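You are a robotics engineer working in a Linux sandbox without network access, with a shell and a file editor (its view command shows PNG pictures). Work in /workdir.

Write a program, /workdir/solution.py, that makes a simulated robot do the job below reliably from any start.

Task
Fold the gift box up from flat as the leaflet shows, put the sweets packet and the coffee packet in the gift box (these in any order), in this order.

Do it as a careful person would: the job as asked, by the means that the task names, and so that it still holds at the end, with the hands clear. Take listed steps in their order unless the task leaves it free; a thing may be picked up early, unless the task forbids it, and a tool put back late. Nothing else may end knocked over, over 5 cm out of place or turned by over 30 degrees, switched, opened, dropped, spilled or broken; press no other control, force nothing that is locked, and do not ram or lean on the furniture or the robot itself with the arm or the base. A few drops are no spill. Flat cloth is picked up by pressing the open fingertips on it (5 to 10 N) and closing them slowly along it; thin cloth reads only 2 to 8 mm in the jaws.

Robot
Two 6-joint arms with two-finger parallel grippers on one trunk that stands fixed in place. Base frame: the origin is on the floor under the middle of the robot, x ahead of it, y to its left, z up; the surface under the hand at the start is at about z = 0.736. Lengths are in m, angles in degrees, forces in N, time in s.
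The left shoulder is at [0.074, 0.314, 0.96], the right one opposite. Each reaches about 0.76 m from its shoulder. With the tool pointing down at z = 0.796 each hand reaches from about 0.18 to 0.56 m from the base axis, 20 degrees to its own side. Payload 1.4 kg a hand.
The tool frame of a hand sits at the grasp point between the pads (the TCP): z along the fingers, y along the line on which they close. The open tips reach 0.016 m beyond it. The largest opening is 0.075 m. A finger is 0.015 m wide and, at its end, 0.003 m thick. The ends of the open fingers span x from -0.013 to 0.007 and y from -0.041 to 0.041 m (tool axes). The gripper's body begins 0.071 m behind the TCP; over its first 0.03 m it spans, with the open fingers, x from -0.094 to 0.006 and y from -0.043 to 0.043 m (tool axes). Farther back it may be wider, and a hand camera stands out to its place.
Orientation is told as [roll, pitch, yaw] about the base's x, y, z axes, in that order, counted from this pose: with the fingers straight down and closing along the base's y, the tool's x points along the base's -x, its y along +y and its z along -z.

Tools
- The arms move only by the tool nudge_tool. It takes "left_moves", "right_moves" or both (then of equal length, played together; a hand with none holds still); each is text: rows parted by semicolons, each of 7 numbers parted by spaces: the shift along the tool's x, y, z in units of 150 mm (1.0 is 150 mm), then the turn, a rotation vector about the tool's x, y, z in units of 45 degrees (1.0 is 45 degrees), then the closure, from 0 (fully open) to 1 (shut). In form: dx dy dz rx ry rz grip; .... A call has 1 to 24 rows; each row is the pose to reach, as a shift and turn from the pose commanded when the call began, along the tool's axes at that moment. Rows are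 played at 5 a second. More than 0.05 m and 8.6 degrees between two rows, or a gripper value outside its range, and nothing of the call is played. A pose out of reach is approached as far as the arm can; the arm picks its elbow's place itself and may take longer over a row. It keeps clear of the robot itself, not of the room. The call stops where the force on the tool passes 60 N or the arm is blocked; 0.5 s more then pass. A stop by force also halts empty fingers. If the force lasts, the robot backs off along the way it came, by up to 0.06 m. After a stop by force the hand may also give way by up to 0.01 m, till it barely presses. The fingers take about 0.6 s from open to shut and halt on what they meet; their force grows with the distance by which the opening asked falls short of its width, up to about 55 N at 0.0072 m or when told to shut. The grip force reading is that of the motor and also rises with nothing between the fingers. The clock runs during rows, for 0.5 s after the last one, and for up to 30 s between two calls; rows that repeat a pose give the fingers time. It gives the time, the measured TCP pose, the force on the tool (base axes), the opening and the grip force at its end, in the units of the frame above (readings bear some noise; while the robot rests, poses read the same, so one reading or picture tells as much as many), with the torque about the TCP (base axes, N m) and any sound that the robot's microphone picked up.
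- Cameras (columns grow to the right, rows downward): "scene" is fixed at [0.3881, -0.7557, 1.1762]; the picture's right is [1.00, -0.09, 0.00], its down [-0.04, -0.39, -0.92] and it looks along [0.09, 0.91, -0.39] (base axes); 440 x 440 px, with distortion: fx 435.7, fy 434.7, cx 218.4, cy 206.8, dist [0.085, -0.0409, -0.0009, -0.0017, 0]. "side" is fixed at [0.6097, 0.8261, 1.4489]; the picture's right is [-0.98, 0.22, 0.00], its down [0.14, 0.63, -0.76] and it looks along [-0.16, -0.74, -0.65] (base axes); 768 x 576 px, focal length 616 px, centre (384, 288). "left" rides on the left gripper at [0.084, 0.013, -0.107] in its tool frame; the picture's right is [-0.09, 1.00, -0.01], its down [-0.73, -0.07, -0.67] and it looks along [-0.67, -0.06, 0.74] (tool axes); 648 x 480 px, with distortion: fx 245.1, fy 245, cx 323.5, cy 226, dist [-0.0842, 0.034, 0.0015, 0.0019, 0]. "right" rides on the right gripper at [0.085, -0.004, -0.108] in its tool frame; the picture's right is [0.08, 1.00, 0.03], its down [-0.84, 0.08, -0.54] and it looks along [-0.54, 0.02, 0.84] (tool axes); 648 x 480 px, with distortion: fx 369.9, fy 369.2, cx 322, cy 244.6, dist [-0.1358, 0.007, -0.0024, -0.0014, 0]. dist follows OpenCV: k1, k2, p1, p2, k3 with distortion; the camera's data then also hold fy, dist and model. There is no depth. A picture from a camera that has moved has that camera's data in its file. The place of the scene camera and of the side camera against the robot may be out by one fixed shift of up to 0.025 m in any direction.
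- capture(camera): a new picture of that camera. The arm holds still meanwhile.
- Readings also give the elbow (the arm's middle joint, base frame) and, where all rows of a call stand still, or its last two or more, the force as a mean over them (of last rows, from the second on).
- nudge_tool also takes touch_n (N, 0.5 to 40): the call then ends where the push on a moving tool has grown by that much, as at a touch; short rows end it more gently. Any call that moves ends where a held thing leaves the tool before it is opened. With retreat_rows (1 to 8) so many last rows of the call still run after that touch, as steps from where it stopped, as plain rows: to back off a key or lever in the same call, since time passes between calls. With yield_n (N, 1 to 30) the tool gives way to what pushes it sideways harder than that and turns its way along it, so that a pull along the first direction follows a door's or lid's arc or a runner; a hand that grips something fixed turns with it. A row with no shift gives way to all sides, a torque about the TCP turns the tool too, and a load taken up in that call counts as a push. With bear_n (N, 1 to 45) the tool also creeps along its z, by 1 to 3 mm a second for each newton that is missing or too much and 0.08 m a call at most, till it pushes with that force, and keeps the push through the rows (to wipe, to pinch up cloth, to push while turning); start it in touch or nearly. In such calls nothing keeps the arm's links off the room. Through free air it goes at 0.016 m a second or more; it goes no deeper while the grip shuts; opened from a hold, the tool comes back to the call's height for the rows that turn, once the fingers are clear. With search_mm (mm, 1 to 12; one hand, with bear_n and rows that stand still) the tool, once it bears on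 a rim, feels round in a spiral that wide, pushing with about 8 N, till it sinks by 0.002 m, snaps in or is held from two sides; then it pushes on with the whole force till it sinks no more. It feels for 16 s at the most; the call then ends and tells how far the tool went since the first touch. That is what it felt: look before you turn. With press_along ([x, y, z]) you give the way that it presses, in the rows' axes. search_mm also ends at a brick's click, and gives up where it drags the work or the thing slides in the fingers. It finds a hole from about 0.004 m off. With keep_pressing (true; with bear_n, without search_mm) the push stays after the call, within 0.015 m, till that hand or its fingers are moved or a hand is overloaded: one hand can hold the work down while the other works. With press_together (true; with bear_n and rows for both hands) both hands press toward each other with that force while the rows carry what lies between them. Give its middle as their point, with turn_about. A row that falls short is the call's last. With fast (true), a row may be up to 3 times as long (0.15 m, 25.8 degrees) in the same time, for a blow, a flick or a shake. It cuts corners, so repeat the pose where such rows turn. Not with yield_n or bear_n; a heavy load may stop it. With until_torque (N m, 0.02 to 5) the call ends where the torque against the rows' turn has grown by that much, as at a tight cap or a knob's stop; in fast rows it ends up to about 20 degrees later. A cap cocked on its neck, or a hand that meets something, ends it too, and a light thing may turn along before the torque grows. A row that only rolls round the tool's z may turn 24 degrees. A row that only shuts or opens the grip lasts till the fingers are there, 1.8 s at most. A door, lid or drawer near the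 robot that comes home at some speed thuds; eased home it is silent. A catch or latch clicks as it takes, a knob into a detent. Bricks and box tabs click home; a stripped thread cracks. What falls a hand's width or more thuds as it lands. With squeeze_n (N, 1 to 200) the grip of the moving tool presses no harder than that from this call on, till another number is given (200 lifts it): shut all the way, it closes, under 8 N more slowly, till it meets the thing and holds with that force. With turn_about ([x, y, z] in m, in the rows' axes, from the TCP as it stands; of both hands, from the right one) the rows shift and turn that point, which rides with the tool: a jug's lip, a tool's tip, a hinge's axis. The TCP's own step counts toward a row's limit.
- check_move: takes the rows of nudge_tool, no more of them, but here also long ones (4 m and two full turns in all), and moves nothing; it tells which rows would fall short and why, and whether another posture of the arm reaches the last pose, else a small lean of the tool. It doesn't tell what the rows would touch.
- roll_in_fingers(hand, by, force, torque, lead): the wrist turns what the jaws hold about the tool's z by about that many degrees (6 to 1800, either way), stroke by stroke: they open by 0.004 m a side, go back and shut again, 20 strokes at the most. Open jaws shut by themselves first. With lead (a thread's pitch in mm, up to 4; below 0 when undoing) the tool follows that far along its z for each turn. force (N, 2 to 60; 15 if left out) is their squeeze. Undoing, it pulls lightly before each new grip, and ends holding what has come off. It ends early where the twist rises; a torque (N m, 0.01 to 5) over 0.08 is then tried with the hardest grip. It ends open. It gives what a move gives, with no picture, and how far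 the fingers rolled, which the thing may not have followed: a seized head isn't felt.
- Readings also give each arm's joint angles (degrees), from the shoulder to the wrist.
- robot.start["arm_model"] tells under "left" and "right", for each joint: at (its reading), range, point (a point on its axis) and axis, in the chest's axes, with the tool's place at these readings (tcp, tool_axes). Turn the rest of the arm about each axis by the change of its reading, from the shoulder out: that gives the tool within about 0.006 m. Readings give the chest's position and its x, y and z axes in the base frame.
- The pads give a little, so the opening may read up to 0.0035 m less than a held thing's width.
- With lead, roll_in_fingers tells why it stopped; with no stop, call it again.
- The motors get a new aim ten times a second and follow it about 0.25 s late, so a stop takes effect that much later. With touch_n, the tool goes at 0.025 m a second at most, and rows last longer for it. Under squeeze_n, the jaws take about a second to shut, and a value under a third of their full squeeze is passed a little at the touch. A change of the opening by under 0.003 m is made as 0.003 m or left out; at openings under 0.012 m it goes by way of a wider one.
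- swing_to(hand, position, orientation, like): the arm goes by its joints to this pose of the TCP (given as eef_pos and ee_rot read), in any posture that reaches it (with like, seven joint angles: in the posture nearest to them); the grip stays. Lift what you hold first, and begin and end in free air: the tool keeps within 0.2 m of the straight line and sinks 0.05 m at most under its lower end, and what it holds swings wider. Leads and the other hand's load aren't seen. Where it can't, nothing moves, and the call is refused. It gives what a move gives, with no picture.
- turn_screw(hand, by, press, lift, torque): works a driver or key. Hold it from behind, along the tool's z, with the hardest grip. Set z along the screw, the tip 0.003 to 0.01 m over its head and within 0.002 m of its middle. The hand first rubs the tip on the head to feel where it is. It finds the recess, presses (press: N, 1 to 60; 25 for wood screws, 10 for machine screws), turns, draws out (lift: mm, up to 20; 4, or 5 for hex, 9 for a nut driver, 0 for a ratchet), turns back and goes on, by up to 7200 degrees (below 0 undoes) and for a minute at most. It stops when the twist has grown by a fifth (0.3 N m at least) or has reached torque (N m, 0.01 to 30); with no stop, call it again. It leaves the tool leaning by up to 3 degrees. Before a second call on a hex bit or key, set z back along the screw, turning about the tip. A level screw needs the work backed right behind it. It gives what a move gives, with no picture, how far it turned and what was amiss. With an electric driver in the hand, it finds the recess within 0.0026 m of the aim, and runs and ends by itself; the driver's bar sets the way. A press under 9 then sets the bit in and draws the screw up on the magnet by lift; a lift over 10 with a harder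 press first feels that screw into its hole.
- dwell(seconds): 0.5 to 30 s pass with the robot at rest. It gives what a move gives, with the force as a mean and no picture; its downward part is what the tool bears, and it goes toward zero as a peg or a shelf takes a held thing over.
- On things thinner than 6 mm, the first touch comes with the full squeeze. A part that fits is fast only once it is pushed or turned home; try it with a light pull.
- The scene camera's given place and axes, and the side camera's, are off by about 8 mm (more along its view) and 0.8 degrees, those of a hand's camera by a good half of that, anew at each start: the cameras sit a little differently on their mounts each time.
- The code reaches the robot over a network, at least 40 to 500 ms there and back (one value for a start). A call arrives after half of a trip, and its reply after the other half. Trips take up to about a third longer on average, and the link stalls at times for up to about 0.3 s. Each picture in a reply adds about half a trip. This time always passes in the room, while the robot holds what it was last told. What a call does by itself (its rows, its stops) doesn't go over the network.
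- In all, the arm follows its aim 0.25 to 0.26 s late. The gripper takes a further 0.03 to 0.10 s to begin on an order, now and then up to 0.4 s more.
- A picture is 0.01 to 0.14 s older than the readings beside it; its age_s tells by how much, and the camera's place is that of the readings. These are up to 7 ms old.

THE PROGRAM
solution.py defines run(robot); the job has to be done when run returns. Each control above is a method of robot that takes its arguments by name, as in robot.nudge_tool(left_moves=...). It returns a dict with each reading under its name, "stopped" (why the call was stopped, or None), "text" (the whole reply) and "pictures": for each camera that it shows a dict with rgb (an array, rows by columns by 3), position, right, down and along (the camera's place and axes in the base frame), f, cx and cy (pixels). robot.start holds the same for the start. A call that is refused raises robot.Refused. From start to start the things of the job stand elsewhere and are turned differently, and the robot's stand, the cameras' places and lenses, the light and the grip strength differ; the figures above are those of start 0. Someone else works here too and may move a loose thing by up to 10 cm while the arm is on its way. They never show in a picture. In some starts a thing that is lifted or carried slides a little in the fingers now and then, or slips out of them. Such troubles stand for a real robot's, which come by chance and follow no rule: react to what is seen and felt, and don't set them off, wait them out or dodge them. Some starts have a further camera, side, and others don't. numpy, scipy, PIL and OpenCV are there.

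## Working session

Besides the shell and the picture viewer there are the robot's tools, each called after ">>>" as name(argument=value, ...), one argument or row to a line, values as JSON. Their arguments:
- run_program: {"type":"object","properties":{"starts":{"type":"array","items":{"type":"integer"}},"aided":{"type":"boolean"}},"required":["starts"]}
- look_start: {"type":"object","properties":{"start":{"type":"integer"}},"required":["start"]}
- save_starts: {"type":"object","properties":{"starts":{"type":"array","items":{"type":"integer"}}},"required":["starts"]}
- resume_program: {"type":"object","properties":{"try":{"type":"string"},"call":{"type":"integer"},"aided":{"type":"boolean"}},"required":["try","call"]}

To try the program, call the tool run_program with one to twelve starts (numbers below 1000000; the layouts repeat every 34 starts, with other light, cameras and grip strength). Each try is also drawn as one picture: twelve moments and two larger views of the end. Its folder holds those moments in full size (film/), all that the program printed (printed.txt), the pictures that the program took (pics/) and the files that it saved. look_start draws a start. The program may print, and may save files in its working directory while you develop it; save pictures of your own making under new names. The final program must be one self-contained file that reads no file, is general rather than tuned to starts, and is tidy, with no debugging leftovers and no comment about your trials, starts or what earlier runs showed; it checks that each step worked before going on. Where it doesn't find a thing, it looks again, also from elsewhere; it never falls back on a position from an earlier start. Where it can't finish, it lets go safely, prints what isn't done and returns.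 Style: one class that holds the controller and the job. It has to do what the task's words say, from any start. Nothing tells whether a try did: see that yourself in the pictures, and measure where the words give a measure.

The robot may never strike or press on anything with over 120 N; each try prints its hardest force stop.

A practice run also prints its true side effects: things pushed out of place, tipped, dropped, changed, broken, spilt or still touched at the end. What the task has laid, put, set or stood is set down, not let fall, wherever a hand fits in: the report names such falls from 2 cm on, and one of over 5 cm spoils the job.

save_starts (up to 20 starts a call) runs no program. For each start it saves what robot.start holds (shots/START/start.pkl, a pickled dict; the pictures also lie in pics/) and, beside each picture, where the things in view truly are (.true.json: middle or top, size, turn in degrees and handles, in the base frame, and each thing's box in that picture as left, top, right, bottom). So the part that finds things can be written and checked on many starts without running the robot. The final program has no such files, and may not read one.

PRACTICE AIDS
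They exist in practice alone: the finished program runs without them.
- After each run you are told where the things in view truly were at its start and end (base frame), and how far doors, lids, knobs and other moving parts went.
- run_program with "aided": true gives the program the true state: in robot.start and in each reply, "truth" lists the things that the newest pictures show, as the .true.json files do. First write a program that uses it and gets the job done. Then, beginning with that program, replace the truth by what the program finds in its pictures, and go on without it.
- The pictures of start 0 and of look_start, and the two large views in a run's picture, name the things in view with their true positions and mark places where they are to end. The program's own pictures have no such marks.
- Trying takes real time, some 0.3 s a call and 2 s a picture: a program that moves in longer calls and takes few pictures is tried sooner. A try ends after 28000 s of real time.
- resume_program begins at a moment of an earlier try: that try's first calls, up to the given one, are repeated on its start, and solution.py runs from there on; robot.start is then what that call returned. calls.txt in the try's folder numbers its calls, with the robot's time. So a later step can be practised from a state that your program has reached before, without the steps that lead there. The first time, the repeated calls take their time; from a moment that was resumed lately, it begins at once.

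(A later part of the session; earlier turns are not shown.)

```bash
cd /workdir && cat src/d_setup.py && cat dev/cfg.py && cat dev/final.sh dev/build.sh
```

```text
    # ---------------------------------------------------------------- looking

    def free_sides(self):
        return [side for side in SIDES if not self.holder or self.holder[0] != side]

    def lookout(self, side, x, y, turn, distance=200):
        """The way point from which a hand's camera sees a spot of the table beside the fingers."""
        spot, in_view = np.array([x, y, self.table()]), np.array([47 - 0.36 * distance, 0, distance])
        return key(spot, self.leaning(side, turn, [spot], in_view), OPEN, point=in_view)

    def withdraw(self, goals):
        """Takes the hands up and to places in free air, and mends aims that have gone astray."""
        for side in goals:
            if carry(self.aim(side).pose, TIP)[2] < self.table() + 70:
                self.rise(side, 90)
        self.travel(goals)
        for side, goal in goals.items():
            if length(self.lag(side)) > 13:
                self.synchronise(side)
                self.move(side, goal, hold=1)

    def stand_aside(self, side):
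        self.withdraw({side: self.lookout(side, 390, side * 260, across(side))})

    def take_views(self, turn=across, ahead=0, apart=110, distance=200):
        """Brings the free hands' cameras to bear on the box and takes pictures with all cameras."""
        x, y = np.clip(self.place()[:2], (340, -120), (470, 120))
        self.withdraw({side: self.lookout(side, x + ahead, y + side * apart, turn(side), distance)
                       for side in self.free_sides()})
        self.views = [self.capture(name) for name in self.fixed_cameras + self.free_sides()]

    def look(self, **viewpoint):
        """Brings the estimate of the box up to date; failing that, searches more widely from elsewhere."""
        self.take_views(**viewpoint)
        if self.fit_box(0.68):
            return
        for ahead, enough in ((-40, 0.62), (40, 0.5)):
            self.take_views(lambda side: across(side, 10) if self.holder else facing(0, 10), ahead, 150)
            if self.fit_box(enough) if self.holder else self.fit_box(enough, 240, 88):
                return
            for crease in set(CREASES) - set(sum(self.doubts, ())):
                if self.angle(*crease) > 3:
                    self.doubt([crease], [self.angle(*crease)], range(0, 120, 4))
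        raise RuntimeError("the box is not to be seen")

    def glance(self):
        """Checks, with the hands where they are, that the box still stands in its place."""
        self.views = [self.capture(name) for name in (*self.fixed_cameras, *SIDES)]
        self.fit_box(0.55)

    def fit_box(self, enough, *search, **options):
        """Fits the estimate to the newest views, and takes that back if too few rims bear it out."""
        before = self.state.copy(), self.covariance.copy(), self.doubts
        if self.locate_box(*search, **options) > enough:
            if self.holder:
                self.anchor = (self.place() - carry(self.tool(self.holder[0]), TIP))[:2]
            return True
        self.state, self.covariance, self.doubts = before
        return False

    def calibrate(self):
        """Finds the blank, and learns from it how the cameras and the joint readings are off."""
        for side in SIDES:
            self.synchronise(side)
        self.assume("box", (420, 0, 0), (100, 100, 30))
        self.views = [self.view(name, self.robot.start["pictures"][name]) for name in self.fixed_cameras]
        for ahead, apart in ((0, 130), (-60, 200), (60, 200)):
            self.state[SLOT["box"]] = self.match_box(self.views, 260, 90)[0]
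            self.take_views(lambda side: facing(0, 10), ahead, apart)
            if self.fit_box(0.55, aligning=True):
                break
        else:
            raise RuntimeError("the flat box is not to be seen")
        self.look(turn=lambda side: facing(-side * 45, 28), ahead=50, apart=70, distance=130)
        self.look(turn=lambda side: rot(-side * 30 * X) @ facing(0), ahead=-40, apart=110, distance=140)
        self.look(turn=lambda side: facing(-side * 60), apart=130, distance=110)

    def find_packet(self, name):
        """Finds a packet in the newest views, or else by looking over the table."""
        for x, y in [(None, None)] * bool(self.views) + [(430, 290), (300, 250), (520, 200)]:
            if x:
                self.withdraw({side: self.lookout(side, x, side * y, facing(0, 10)) for side in SIDES})
                self.views = [self.capture(camera) for camera in (*self.fixed_cameras, *SIDES)]
            places = [self.locate_packet(name, self.views, (440, side * 290, 0), 310) for side in SIDES]
            place, score = max(places, key=lambda found: found[1])
            if score > 0.28 * len(self.views):
                self.packets[name] = place
                return
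        raise RuntimeError(f"the {name} packet is not to be seen")

    def seen_in_box(self, name):
        """Tells whether the hands' newest views show the top of a packet inside the folded box."""
        if len(self.locked) < 2:
            return False
        top = np.array(list(product((-0.5, 0.5), (-0.5, 0.5), [1]))) * PACKETS[name] + CARD * Z
        place, score = self.match([view for view in self.views if view.name in SIDES], name, [top],
                                  self.place(), 90, 90, cell=2)
        x, y, _ = carry(inverse(self.on_table(self.place())), place)
        self.note(f"inbox {name} {score:.2f} {x:.0f} {y:.0f}", LEFT)
        if score < 0.5 or abs(x) > WALL_CREASE - 15 or abs(y) > END_CREASE - 20:
            return False
        self.packets[name] = place
        return True

    def look_round(self):
        """Brings the box and both packets up to date."""
        self.look()
        self.packed = set(filter(self.seen_in_box, PACKETS))
        for name in PACKETS:
            if name not in self.packed:
                self.find_packet(name)

    def note_table_edge(self):
        """Where no edge shows, the table reaches almost as near to the robot as the things that lie on it."""
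        corners = carry(self.on_table(self.place()), np.vstack([panel.corners for panel in PANELS.values()]))
        resting = np.vstack([corners, *self.packets.values()])
        nearest = np.min(resting[:, 0] + 0.18 * np.abs(resting[:, 1]))
        clearness, x, slope = self.locate_table_edge(230, max(250, nearest + 80))
        self.table_edge = x + 60 * abs(slope) + 3 if clearness > 0.27 else nearest + 30

    # ---------------------------------------------------------------- making room

    def drag(self, side, start, end, press=0):
        """Brings the shut fingertips down at one place and draws them to another."""
        turn = self.leaning(side, facing(-side * 60, 15), [start, start + 55 * Z, end])
        self.withdraw({side: key(end + 80 * Z, turn, 0)})
        self.move(side, key(start + 55 * Z, turn), free=True)
        self.move(side, key(start, turn), key(start, turn, force=-press * Z), key(end, turn, force=-press * Z),
                  step=10, hold=1)
        self.note("dragged", side)
        self.move(side, key(end - self.lag(side), turn), key(end + 10 * unit(start - end) + 20 * Z, turn))

    def shift_blank(self):
        """Slides the blank toward its station by a press on its middle or, if the fingers slip, by an edge."""
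        before = self.place()
        side = LEFT if before[1] > 0 else RIGHT
        self.stand_aside(-side)
        goal = self.station(side * max(60, self.sideways()))
        start, end = (carry(self.on_table(place), CARD * Z) for place in (before, goal))
        self.drag(side, start, end + 30 * unit(end - start), press=10)
        self.state[SLOT["box"][:2]] = (before + goal)[:2] / 2
        self.look()
        if length(self.place() - before) < 15:
            behind = np.copysign(1, (start - end) @ rot(before[2] * Z) @ X)
            stroke = (behind * 85, side * 195, 0), (-behind * 15, side * 185, 0)
            self.stand_aside(-side)
            self.drag(side, *carry(self.on_table(self.place()), stroke), press=6)
            self.look()

    def station(self, y=0, reserve=70):
        """The place at which the box is worked on: within easy reach, its floor on the table."""
        return np.array([np.clip(self.table_edge + reserve, 390, 380 + reserve), y, 0])

    def sideways(self):
        """The farther out the box has to stay, the nearer it is drawn to the hand that raises a wall."""
        return 50 + 1.7 * (self.station()[0] - 390)

    def clear_of_work(self):
        """How far to the side a packet must keep from the middle to be out of the hands' way."""
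        return max(315, 255 + self.sideways())

    def in_the_way(self, name):
        corners = np.array(list(product((-0.5, 0.5), repeat=3))) * PACKETS[name]
        return np.abs(carry(self.on_table(self.packets[name]), corners)[:, 1]).min() < self.clear_of_work()

    def put_aside(self, name, side):
        """Sets the held packet down out of the hands' way and within easy reach."""
        start = self.packets[name]
        spot = np.array([max(390, self.table_edge + 130), side * (self.clear_of_work() + 53), 0])
        corner = np.array([spot[0], *start[1:]] if start[0] > spot[0] else [start[0] + 25, spot[1], start[2]])
        self.bring(name, side, [(start, 10), (corner, 10), (spot, 10)])
        self.set_down(name, side, spot, 0)
        self.look_under_hand(name, side)

    # ---------------------------------------------------------------- the packets

    @staticmethod
    def grasp_pitch(place):
        """Close to the robot's stand, the hand has to lean the other way to keep its camera clear of it."""
        return np.interp(place[0], (215, 345), (-20, 20))

    def grasp(self, side, place):
        """A way point with the jaws astride a packet, if the hand reaches one; turns the place to match."""
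        bearing = np.arctan2(*(place - self.arms[side].points[0])[1::-1]) / RAD
        place[2] = (place[2] - bearing + 90) % 180 - 90 + bearing
        for pitch in self.grasp_pitch(place) + (0, -10, -20, 10):
            way_point = key(np.r_[place[:2], self.table() + 9], facing(place[2], pitch), OPEN)
            if self.reaches(side, way_point, raised(way_point, 80)):
                return way_point
        return None

    def pull_nearer(self, name, side):
        """Hooks the shut fingers behind a packet and draws it toward the shoulder."""
        place = self.packets[name]
        way = (self.arms[side].points[0] - place) * (1, 1, 0)
        depth = np.abs(rot(-place[2] * Z) @ unit(way)) @ PACKETS[name] / 2
        behind = np.r_[place[:2], self.table() + 14] - unit(way) * (depth + 18)
        self.drag(side, behind, behind + unit(way) * (length(way) - 420))
        self.views = []
        self.find_packet(name)

    def look_under_hand(self, name, side):
        """Finds a packet anew with the camera of the hand over it; tells how far it was from its place."""
        self.state[SLOT["play", side]] = 0
        before = self.packets[name]
        self.packets[name], score = self.locate_packet(name, [self.capture(side)], before, 40)
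        if score < 0.35:
            self.views = []
            self.find_packet(name)
            return np.inf
        return length((self.packets[name] - before)[:2])

    def pick_up(self, name):
        """Takes hold of a packet, and tells with which hand."""
        for _ in range(6):
            side = LEFT if self.packets[name][1] > 0 else RIGHT
            grasp = self.grasp(side, self.packets[name])
            self.stand_aside(-side)
            if not grasp:
                self.pull_nearer(name, side)
                continue
            self.withdraw({side: self.lookout(side, 400, self.packets[name][1], facing(0, 10))})
            self.travel({side: raised(grasp, 65)})
            if self.look_under_hand(name, side) < 15 and self.grasp(side, self.packets[name]):
                break
        else:
            raise RuntimeError(f"the {name} packet cannot be reached")
        grasp = self.grasp(side, self.packets[name])
        self.travel({side: raised(grasp, 55)})
        self.move(side, raised(grasp, 36), free=True)
        self.move(side, raised(grasp, 10), step=8, hold=1)
        self.note('lowered', side)
        if self.lag(side)[2] < -7:
            raise RuntimeError(f"a finger came down on the {name} packet")
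        self.move(side, grasp, step=8)
        self.grip(side, 0, squeeze_n=12)
        self.note("gripped", side)
        if self.width(side) < 20:
            raise RuntimeError(f"the {name} packet is not in the jaws")
        self.carried = inverse(self.on_table(self.packets[name])) @ grasp.pose
        return side

    def bring(self, name, side, stops, **options):
        """Carries the held packet through places, each at its height over the table."""
        self.move(side, *(self.aim(side, pose=pose(height * Z) @ self.on_table(place) @ self.carried)
                          for place, height in stops), **options)
        self.packets[name] = np.array(stops[-1][0], float)
        if self.width(side) < 20:
            raise RuntimeError(f"the {name} packet has slipped out")

    def set_down(self, name, side, place, height):
        self.bring(name, side, [(place, height - 4)], step=5, hold=1)
        self.note("set down", side)
        self.carried = None
        self.grip(side, min(OPEN, self.width(side) + 16))
        self.rise(side, 75)
        self.grip(side, OPEN)

    def pack(self, name):
        """Lays a packet across the free half of the box, or aside if the hand leans too far to fit in."""
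        side = half = self.pick_up(name)
        if self.grasp_pitch(self.packets[name]) < 10:
            self.put_aside(name, side)
            return
        for other in self.packed:
            half = -np.sign(carry(inverse(self.on_table(self.place())), self.packets[other])[1])

        def along_box(y):
            return np.r_[carry(self.on_table(self.place()), y * Y)[:2], self.place()[2]]

        self.glance()
        beside = along_box(side * 190)
        self.bring(name, side, [(np.r_[beside[0], self.packets[name][1:]], 10), (beside, 10), (beside, 78)])
        self.bring(name, side, [(along_box(half * 45), 78)], free=True)
        self.glance()
        self.bring(name, side, [(along_box(half * 45), 78), (along_box(half * 45), 12)], step=12)
        self.set_down(name, side, along_box(half * 45), CARD)
        self.look_round()

NOSIDE=lambda n:n%2==1
TRUTH=False
STOP=None
SNAP=()
EXP=None
GO_ON=False
DEC=0
#!/bin/bash
# builds the standalone solution.py
cd /workdir; dev/build.sh; grep -v '^\s*self\.note(' dev/prog.py > solution.py; python3 -c "import ast;ast.parse(open('solution.py').read())"; python3 -m pyflakes solution.py 2>/dev/null; wc -l solution.py; awk 'length>120{print FILENAME":"FNR": "length}' solution.py
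#!/bin/bash
cd /workdir; cat src/[a-z]_*.py > dev/prog.py; python3 -c "import ast;ast.parse(open('dev/prog.py').read())"
```

```bash
cd /workdir && cat src/b_arms.py && cat src/f_job.py
```

```text
class GiftBoxPacker:
    """The controller of both arms, the estimate of what lies where, and the job."""

    def __init__(self, robot):
        self.robot = robot
        self.reading = robot.start
        self.arms = {side: self.describe_arm(side) for side in SIDES}
        self.fixed_cameras = [name for name in ("scene", "side") if name in robot.start["pictures"]]
        self.state = np.zeros(len(FIRST_SPREAD))
        self.state[SLOT["table"]] = TABLE_HEIGHT
        self.covariance = np.diag(FIRST_SPREAD ** 2)
        self.whites = {}
        self.doubts = {}
        self.views = []
        self.packets = {}
        self.table_edge = None
        self.holder = None
        self.anchor = None
        self.slips = dict.fromkeys(SIDES, 0)
        self.carried = None
        self.packed = set()
        self.clicks = 0
        self.locked = set()
        for side in SIDES:
            self.take_up_reading(side)

    # ---------------------------------------------------------------- kinematics

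    def describe_arm(self, side):
        model = self.robot.start["arm_model"][SIDE_NAME[side]]
        picture = self.robot.start["pictures"][SIDE_NAME[side]]
        chest = np.array(self.robot.start["chest position"])
        angles, limits, points, axes = (np.array(model[name], float)[MOVING_JOINTS]
                                        for name in ("at", "range", "point", "axis"))
        camera = pose_from_axes(picture["position"], [picture[name] for name in ("right", "down", "along")])
        return SimpleNamespace(angles=angles, limits=limits.T, points=(points + chest) * 1000, axes=unit(axes),
                               tool=pose_from_axes(model["tcp"] + chest, model["tool_axes"]),
                               camera=inverse(self.read_pose(side)) @ camera,
                               bias=np.zeros(6), trail=np.zeros(6), opening=OPEN)

    def skeleton(self, side, joints):
        """The tool pose at these joint angles, and a point and the axis of each joint."""
        arm = self.arms[side]
        frame, points, axes = np.eye(4), [], []
        for point, axis, angle in zip(arm.points, arm.axes, joints - arm.angles):
            points.append(carry(frame, point))
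            axes.append(frame[:3, :3] @ axis)
            frame = frame @ hinged(point, axis * angle)
        return frame @ arm.tool, points, axes

    def forward(self, side, joints):
        """The tool pose at these joint angles, and the twist of each joint."""
        tool, points, axes = self.skeleton(side, joints)
        return tool, turn_twists(points, axes)

    def backward(self, side, goal, joints, margin=3):
        """The joint angles near the given ones that come closest to a pose, and by how much they miss."""
        low, high = self.arms[side].limits + np.outer((1, -1), (1, 1, 4, 1, 1, 1)) * margin
        joints = np.clip(joints, low, high)
        for _ in range(40):
            tool, twists = self.forward(side, joints)
            error = np.r_[goal[:3, 3] - tool[:3, 3], rot_vector(goal[:3, :3] @ tool[:3, :3].T)]
            slope = np.hstack([twists[:, :3] + np.cross(twists[:, 3:], tool[:3, 3]), twists[:, 3:] / RAD])
            damping = 5e-4 * (1 + length(error) ** 1.5) * np.eye(6)
            step = np.linalg.solve(slope @ slope.T + damping, slope @ error)
            slope[(joints <= low) & (step < 0) | (joints >= high) & (step > 0)] = 0
            step = np.linalg.solve(slope @ slope.T + damping, slope @ error)
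            if np.abs(step).max() < 0.002:
                break
            joints = np.clip(joints + step * min(1, 23 / np.abs(step).max()), low, high)
        return joints, length(error)

    def posture(self, side, goal):
        """Like backward, from the postures in which the arm works over the table."""
        options = []
        for wrist in (0, -90, 90):
            options.append(self.backward(side, goal, np.array([-side * 25, 50, 50, 30, 90, wrist])))
            if options[-1][1] < 0.2:
                break
        return min(options, key=lambda option: option[1])

    def reaches(self, side, *way_points):
        return all(self.posture(side, way_point.pose)[1] < 1 for way_point in way_points)

    def leaning(self, side, turn, places, point=TIP):
        """An orientation, leant outward by as little as lets the hand reach all these places."""
        outward = unit((places[0] - self.arms[side].points[0]) * (1, 1, 0))
        for lean in range(0, 61, 6):
            leant = rot(lean * np.cross(outward, Z)) @ turn
            if self.reaches(side, *(key(place + 12 * outward, leant, point=point) for place in places)):
                return leant
        raise RuntimeError(f"the {SIDE_NAME[side]} hand does not reach that far")

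    def read(self, side, quantity):
        return np.array(self.reading[f"{SIDE_NAME[side]}_{quantity}"], float)

    def read_pose(self, side):
        turn = Rotation.from_euler("xyz", self.read(side, "ee_rot"), degrees=True).as_matrix()
        return pose(self.read(side, "eef_pos") * 1000, turn @ facing(0))

    def read_joints(self, side):
        return self.backward(side, self.read_pose(side), self.read(side, "joint angles")[MOVING_JOINTS], 0)[0]

    def width(self, side):
        return float(self.read(side, "width")) * 1000

    def offsets(self, side):
        """What has to be added to an arm's joint readings to give the true angles."""
        return self.state[SLOT["offsets", side]]

    def tool(self, side):
        """Where the tool truly is."""
        return self.forward(side, self.read_joints(side) + self.offsets(side))[0]

    def aim(self, side, **changes):
        """The way point that a hand was last sent to."""
        arm = self.arms[side]
        last = SimpleNamespace(pose=self.forward(side, arm.goal + self.offsets(side))[0],
                               opening=arm.opening, force=arm.force, point=arm.point)
        return changed(last, **changes)

    def last_order(self, side):
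        return self.aim(side, pose=self.forward(side, self.arms[side].motors)[0])

    def lag(self, side):
        return carry(self.aim(side).pose, TIP) - carry(self.tool(side), TIP)

    # ---------------------------------------------------------------- motion

    def take_up_reading(self, side):
        """Goes on from where an arm is, when it is not known how far its last order was played."""
        arm = self.arms[side]
        arm.goal = self.read_joints(side)
        arm.motors = arm.goal + arm.bias + 0.7 * arm.trail
        arm.push, arm.force, arm.point = np.zeros(6), 0 * Z, TIP

    def plan(self, side, way_points):
        """Motor aims that lead the joints by their friction and by what the wanted push bends them."""
        arm = changed(self.arms[side])
        reached = self.read_joints(side) + arm.push
        arm.trail = np.clip(arm.motors - arm.bias - reached, TRAIL_DOWN, TRAIL_UP)
        orders = [self.last_order(side)]
        for way_point in way_points:
            joints, miss = self.backward(side, way_point.pose, arm.goal + self.offsets(side))
            if miss > 20:
                raise RuntimeError(f"a pose is out of the {SIDE_NAME[side]} arm's reach")
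            tool, twists = self.forward(side, joints)
            arm.goal = joints - self.offsets(side)
            arm.opening, arm.force, arm.point = way_point.opening, way_point.force, way_point.point
            arm.push = twists @ wrenches(carry(tool, arm.point), arm.force) / STIFFNESS
            arm.push /= max(1, *length(difference(tool, self.forward(side, joints + arm.push)[0])) / LARGEST_LEAD)
            travel = arm.goal + arm.push - reached
            moving = np.abs(travel) > 0.08
            arm.trail = np.where(moving, np.where(travel > 0, TRAIL_UP, TRAIL_DOWN), arm.trail)
            reached = reached + travel * moving
            arm.motors = np.clip(arm.goal + arm.push + arm.trail + arm.bias, *(arm.limits + [[0.6], [-0.6]]))
            orders.append(changed(way_point, pose=self.forward(side, arm.motors)[0]))
        return arm, orders

    @staticmethod
    def subdivide(paths, step, turn_step, force_step):
        """Cuts the legs of both hands' paths into equally many short pieces."""
        pieces = {side: [] for side in paths}
        for leg in range(max(map(len, paths.values())) - 1):
            legs = {side: (path + path[-1:] * (leg + 2))[leg:leg + 2] for side, path in paths.items()}
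            count = max(np.max(length([*difference(start.pose, end.pose), end.force - start.force])
                               / (step, turn_step, force_step)) for start, end in legs.values())
            for (side, (start, end)), share in product(legs.items(), np.linspace(0, 1, int(count) + 2)[1:]):
                pieces[side].append(SimpleNamespace(
                    pose=between(start.pose, end.pose, share),
                    **{name: (1 - share) * getattr(start, name) + share * getattr(end, name)
                       for name in ("opening", "force", "point")}))
        return pieces

    def move_both(self, paths, step=25, turn_step=6, force_step=4, hold=0, free=False, **options):
        """Leads the hands through their way points; a free move teaches what the joints fall short by."""
        whole = {side: [self.aim(side)] for side in paths}
        for side, path in paths.items():
            for way_point in path:
                kept = way_point.opening is None
                whole[side].append(changed(way_point, opening=whole[side][-1].opening) if kept else way_point)
        before = {side: self.read_joints(side) for side in paths}
        plans = {side: self.plan(side, pieces)
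                 for side, pieces in self.subdivide(whole, step, turn_step, force_step).items()}
        self.arms.update({side: arm for side, (arm, _) in plans.items()})
        self.play({side: orders + orders[-1:] * hold for side, (_, orders) in plans.items()}, options)
        for side in paths if free else ():
            arm, joints = self.arms[side], self.read_joints(side)
            arm.bias = arm.bias + 0.7 * np.clip(arm.goal - joints, -1.7, 1.7) * (np.abs(joints - before[side]) > 0.3)

    def play(self, orders, options):
        """Sends motor aims to the robot, the first of each hand being the one that it holds now."""
        rows = {side: orders[side][:1] + pieces for side, pieces in self.subdivide(orders, 48, 8.3, np.inf).items()}
        while max(map(len, rows.values())) > 1:
            moves = {f"{SIDE_NAME[side]}_moves": "; ".join(self.row_text(path[0], row) for row in path[1:25])
                     for side, path in rows.items()}
            try:
                self.reading = self.listen(self.robot.nudge_tool(**moves, **options))
                trouble = "would meet" in self.reading["text"] and "the robot is in its own way"
            except self.robot.Refused as refusal:
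                trouble = f"a move was refused: {refusal}"
            if trouble:
                for side in rows:
                    self.take_up_reading(side)
                raise RuntimeError(trouble)
            if self.reading["stopped"]:
                self.handle_stop(rows)
                break
            rows = {side: path[24:] for side, path in rows.items()}

    def handle_stop(self, rows):
        """A stop takes both arms' aims back. If a flap has merely come off a finger, they are sent again."""
        lost_touch = re.search(r"row (\d+).*left the tool", self.reading["stopped"])
        if not lost_touch or self.carried is not None:
            for side in SIDES:
                self.take_up_reading(side)
                self.arms[side].motors = self.arms[side].goal
            raise RuntimeError(self.reading["stopped"])
        rest = {side: [self.last_order(side)] for side in SIDES}
        rest.update({side: path[min(int(lost_touch[1]), len(path) - 1):] for side, path in rows.items()})
        self.play({side: [changed(path[0], pose=self.read_pose(side)), *path] for side, path in rest.items()}, {})

    def listen(self, reply):
        self.clicks += reply["text"].partition("heard:")[2].partition("\n")[0].count("click")
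        return reply

    @staticmethod
    def row_text(origin, order):
        shift, turn = difference(origin.pose, order.pose)
        numbers = *(shift / 150), *(turn / 45), np.clip(1 - order.opening / OPEN, 0, 1)
        return " ".join(f"{number:.5f}" for number in numbers)

    def move(self, side, *way_points, **options):
        self.move_both({side: way_points}, **options)

    def travel(self, goals):
        """Through free air: the fingertips go straight, the wrists turn as their joints allow."""
        paths = {}
        for side, goal in goals.items():
            joints = self.arms[side].goal + self.offsets(side), self.posture(side, goal.pose)[0]
            tips = carry(self.aim(side).pose, TIP), carry(goal.pose, TIP)
            paths[side] = [key(tip, self.forward(side, angles)[0][:3, :3], goal.opening)
                           for tip, angles in zip(np.linspace(*tips, 6)[1:-1], np.linspace(*joints, 6)[1:-1])]
            paths[side].append(goal)
        self.move_both(paths, step=40, turn_step=8, hold=1, squeeze_n=200)

    def grip(self, side, opening, **options):
        """Opens or shuts the jaws, and waits until they have come to rest."""
        for _ in range(8):
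            before = self.width(side)
            self.move(side, self.aim(side, opening=opening), hold=2, **options)
            if min(abs(self.width(side) - before), abs(self.width(side) - opening)) < 1.5:
                break

    def rise(self, side, height, **changes):
        """Takes the fingertips straight up to a height over the table, if they are lower."""
        missing = self.table() + height - carry(self.aim(side).pose, TIP)[2]
        self.move(side, raised(self.aim(side), max(missing, 0), **changes))

    def synchronise(self, side):
        """Gives an arm in free air an absolute aim, which the later relative moves count from."""
        arm = self.arms[side]
        joints = self.read_joints(side)
        goal = self.forward(side, joints)[0]
        angles = Rotation.from_matrix(goal[:3, :3] @ facing(0)).as_euler("xyz", degrees=True)
        try:
            self.reading = self.listen(self.robot.swing_to(
                hand=SIDE_NAME[side], position=(goal[:3, 3] / 1000).tolist(), orientation=angles.tolist()))
        except self.robot.Refused:
            return
        arm.goal, arm.motors, arm.bias = joints, joints, np.zeros(6)

    # ---------------------------------------------------------------- the job

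    def let_go(self):
        """Opens both hands and takes them up and apart, whatever they were doing; a holding hand goes last."""
        order = sorted(SIDES, key=lambda side: side not in self.free_sides())
        self.holder = self.carried = None
        for side in order * 2:
            tool = self.tool(side)
            tip, turn = carry(tool, TIP), tool[:3, :3]
            opening, missing = min(OPEN, self.width(side) + 24), self.table() + 95 - tip[2]
            above = tip + missing * Z
            if missing > 15:
                try:
                    self.move(side, key(tip, turn), *[key(tip, turn, opening)] * 4, key(above, turn),
                              key(above + 50 * side * Y * (side * tip[1] < 250), turn), step=15, squeeze_n=200)
                except RuntimeError as trouble:
                    print(f"While letting go: {trouble}")
        for side in SIDES:
            self.synchronise(side)
        for crease in filter(lambda name: name[0] in ("wall", "ear") and self.angle(*name) > 20, PANELS):
            self.doubt([crease], [self.angle(*crease)], range(0, 130, 3))

    def achieve(self, goal, done, action, tries=4):
        """Repeats an action until its goal is seen to be reached."""
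        for _ in range(tries):
            if done():
                return
            try:
                action()
            except RuntimeError as trouble:
                print(f"Setback with {goal}: {trouble}")
                self.let_go()
                self.look_round()
        if not done():
            raise RuntimeError(f"{goal} did not succeed")

    def prepare(self):
        self.calibrate()
        self.look_round()
        self.note_table_edge()

    def make_room(self):
        for name in PACKETS:
            self.achieve(f"putting the {name} aside", lambda: not self.in_the_way(name),
                         lambda: self.put_aside(name, self.pick_up(name)))
        self.look()

    def raise_walls(self):
        self.achieve("raising the long walls", lambda: all(map(self.stands, WALLS)), self.raise_wall, 30)
        self.achieve("creasing the near wall", lambda: self.angle("wall", NEAR) > 80, lambda: self.push_wall_over(NEAR))

    def fold_ears(self, *sides):
        for wall, side in ((FAR, LEFT), (NEAR, LEFT), (NEAR, RIGHT), (FAR, RIGHT)):
            if side in (sides or SIDES):
                self.achieve(f"folding the {WALL_NAME[wall]} {SIDE_NAME[side]} ear",
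                             lambda: self.angle("ear", wall, side) > 72, lambda: self.fold_ear(wall, side))

    def fold_ends(self):
        for side in (RIGHT, LEFT):
            self.clicks = 0
            self.achieve(f"locking the {SIDE_NAME[side]} end", lambda: side in self.locked, lambda: self.lock_end(side))
        self.release()

    def pack_packets(self):
        self.achieve("packing the packets", lambda: len(self.packed) == len(PACKETS),
                     lambda: self.pack(next(name for name in PACKETS if name not in self.packed)), 10)

    def work(self):
        steps = [self.prepare, self.make_room, self.raise_walls, self.fold_ears, self.fold_ends, self.pack_packets]
        try:
            while steps:
                steps[0]()
                steps.pop(0)
            print("The box is folded and both packets are in it.")
        except RuntimeError as trouble:
            self.let_go()
            print(f"Stopped: {trouble}. Not done: " + ", ".join(step.__name__.replace("_", " ") for step in steps))


def run(robot):
    GiftBoxPacker(robot).work()
```

```bash
cd /workdir && ls runs | tail -15 && ls runs/091_start97 && cat runs/091_start97/printed.txt && tail -80 runs/091_start97/calls.txt | cut -c1-260
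```

```text
090_start20
090_start22
090_start41
091_start102
091_start107
091_start72
091_start75
091_start77
091_start89
091_start90
091_start92
091_start93
091_start94
091_start97
091_start99
calls.txt
film
film.png
pics
printed.txt
solution.py
The box is folded and both packets are in it.
339 635.3 s nudge_tool
340 635.6 s capture
341 636.2 s capture
342 636.7 s capture
343 638.9 s nudge_tool
344 640.6 s nudge_tool
345 642.6 s nudge_tool
346 643.0 s capture
347 643.5 s capture
348 644.0 s capture
349 646.4 s nudge_tool
350 647.9 s nudge_tool
351 649.9 s nudge_tool
352 650.3 s capture
353 650.8 s capture
354 651.4 s capture
355 651.9 s capture
356 654.3 s nudge_tool
357 658.4 s nudge_tool
358 660.5 s nudge_tool
359 660.8 s capture
360 663.1 s nudge_tool
361 664.2 s nudge_tool
362 666.1 s nudge_tool
363 667.4 s nudge_tool
364 668.9 s nudge_tool
365 670.3 s nudge_tool
366 671.8 s nudge_tool
367 672.1 s capture
368 672.7 s capture
369 673.2 s capture
370 673.7 s capture
371 678.0 s nudge_tool
372 680.1 s nudge_tool
373 680.4 s capture
374 680.9 s capture
375 681.5 s capture
376 682.0 s capture
377 684.7 s nudge_tool
378 686.4 s nudge_tool
379 688.0 s nudge_tool
380 689.6 s nudge_tool
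381 691.1 s nudge_tool
382 695.2 s nudge_tool
383 695.5 s capture
384 696.1 s capture
385 696.6 s capture
386 697.1 s capture
387 700.4 s nudge_tool
388 704.4 s nudge_tool
389 707.5 s nudge_tool
390 707.8 s capture
391 710.1 s nudge_tool
392 711.3 s nudge_tool
393 713.2 s nudge_tool
394 714.5 s nudge_tool
395 715.9 s nudge_tool
396 717.5 s nudge_tool
397 719.5 s nudge_tool
398 721.0 s nudge_tool
399 721.3 s capture
400 721.9 s capture
401 722.4 s capture
402 722.9 s capture
403 727.3 s nudge_tool
404 729.4 s nudge_tool
405 729.7 s capture
406 730.2 s capture
407 730.8 s capture
408 731.3 s capture
409 734.0 s nudge_tool
410 735.7 s nudge_tool
411 737.1 s nudge_tool
412 738.8 s nudge_tool
413 740.2 s nudge_tool
414 744.3 s nudge_tool
415 744.6 s capture
416 745.2 s capture
417 745.8 s capture
418 746.3 s capture
```

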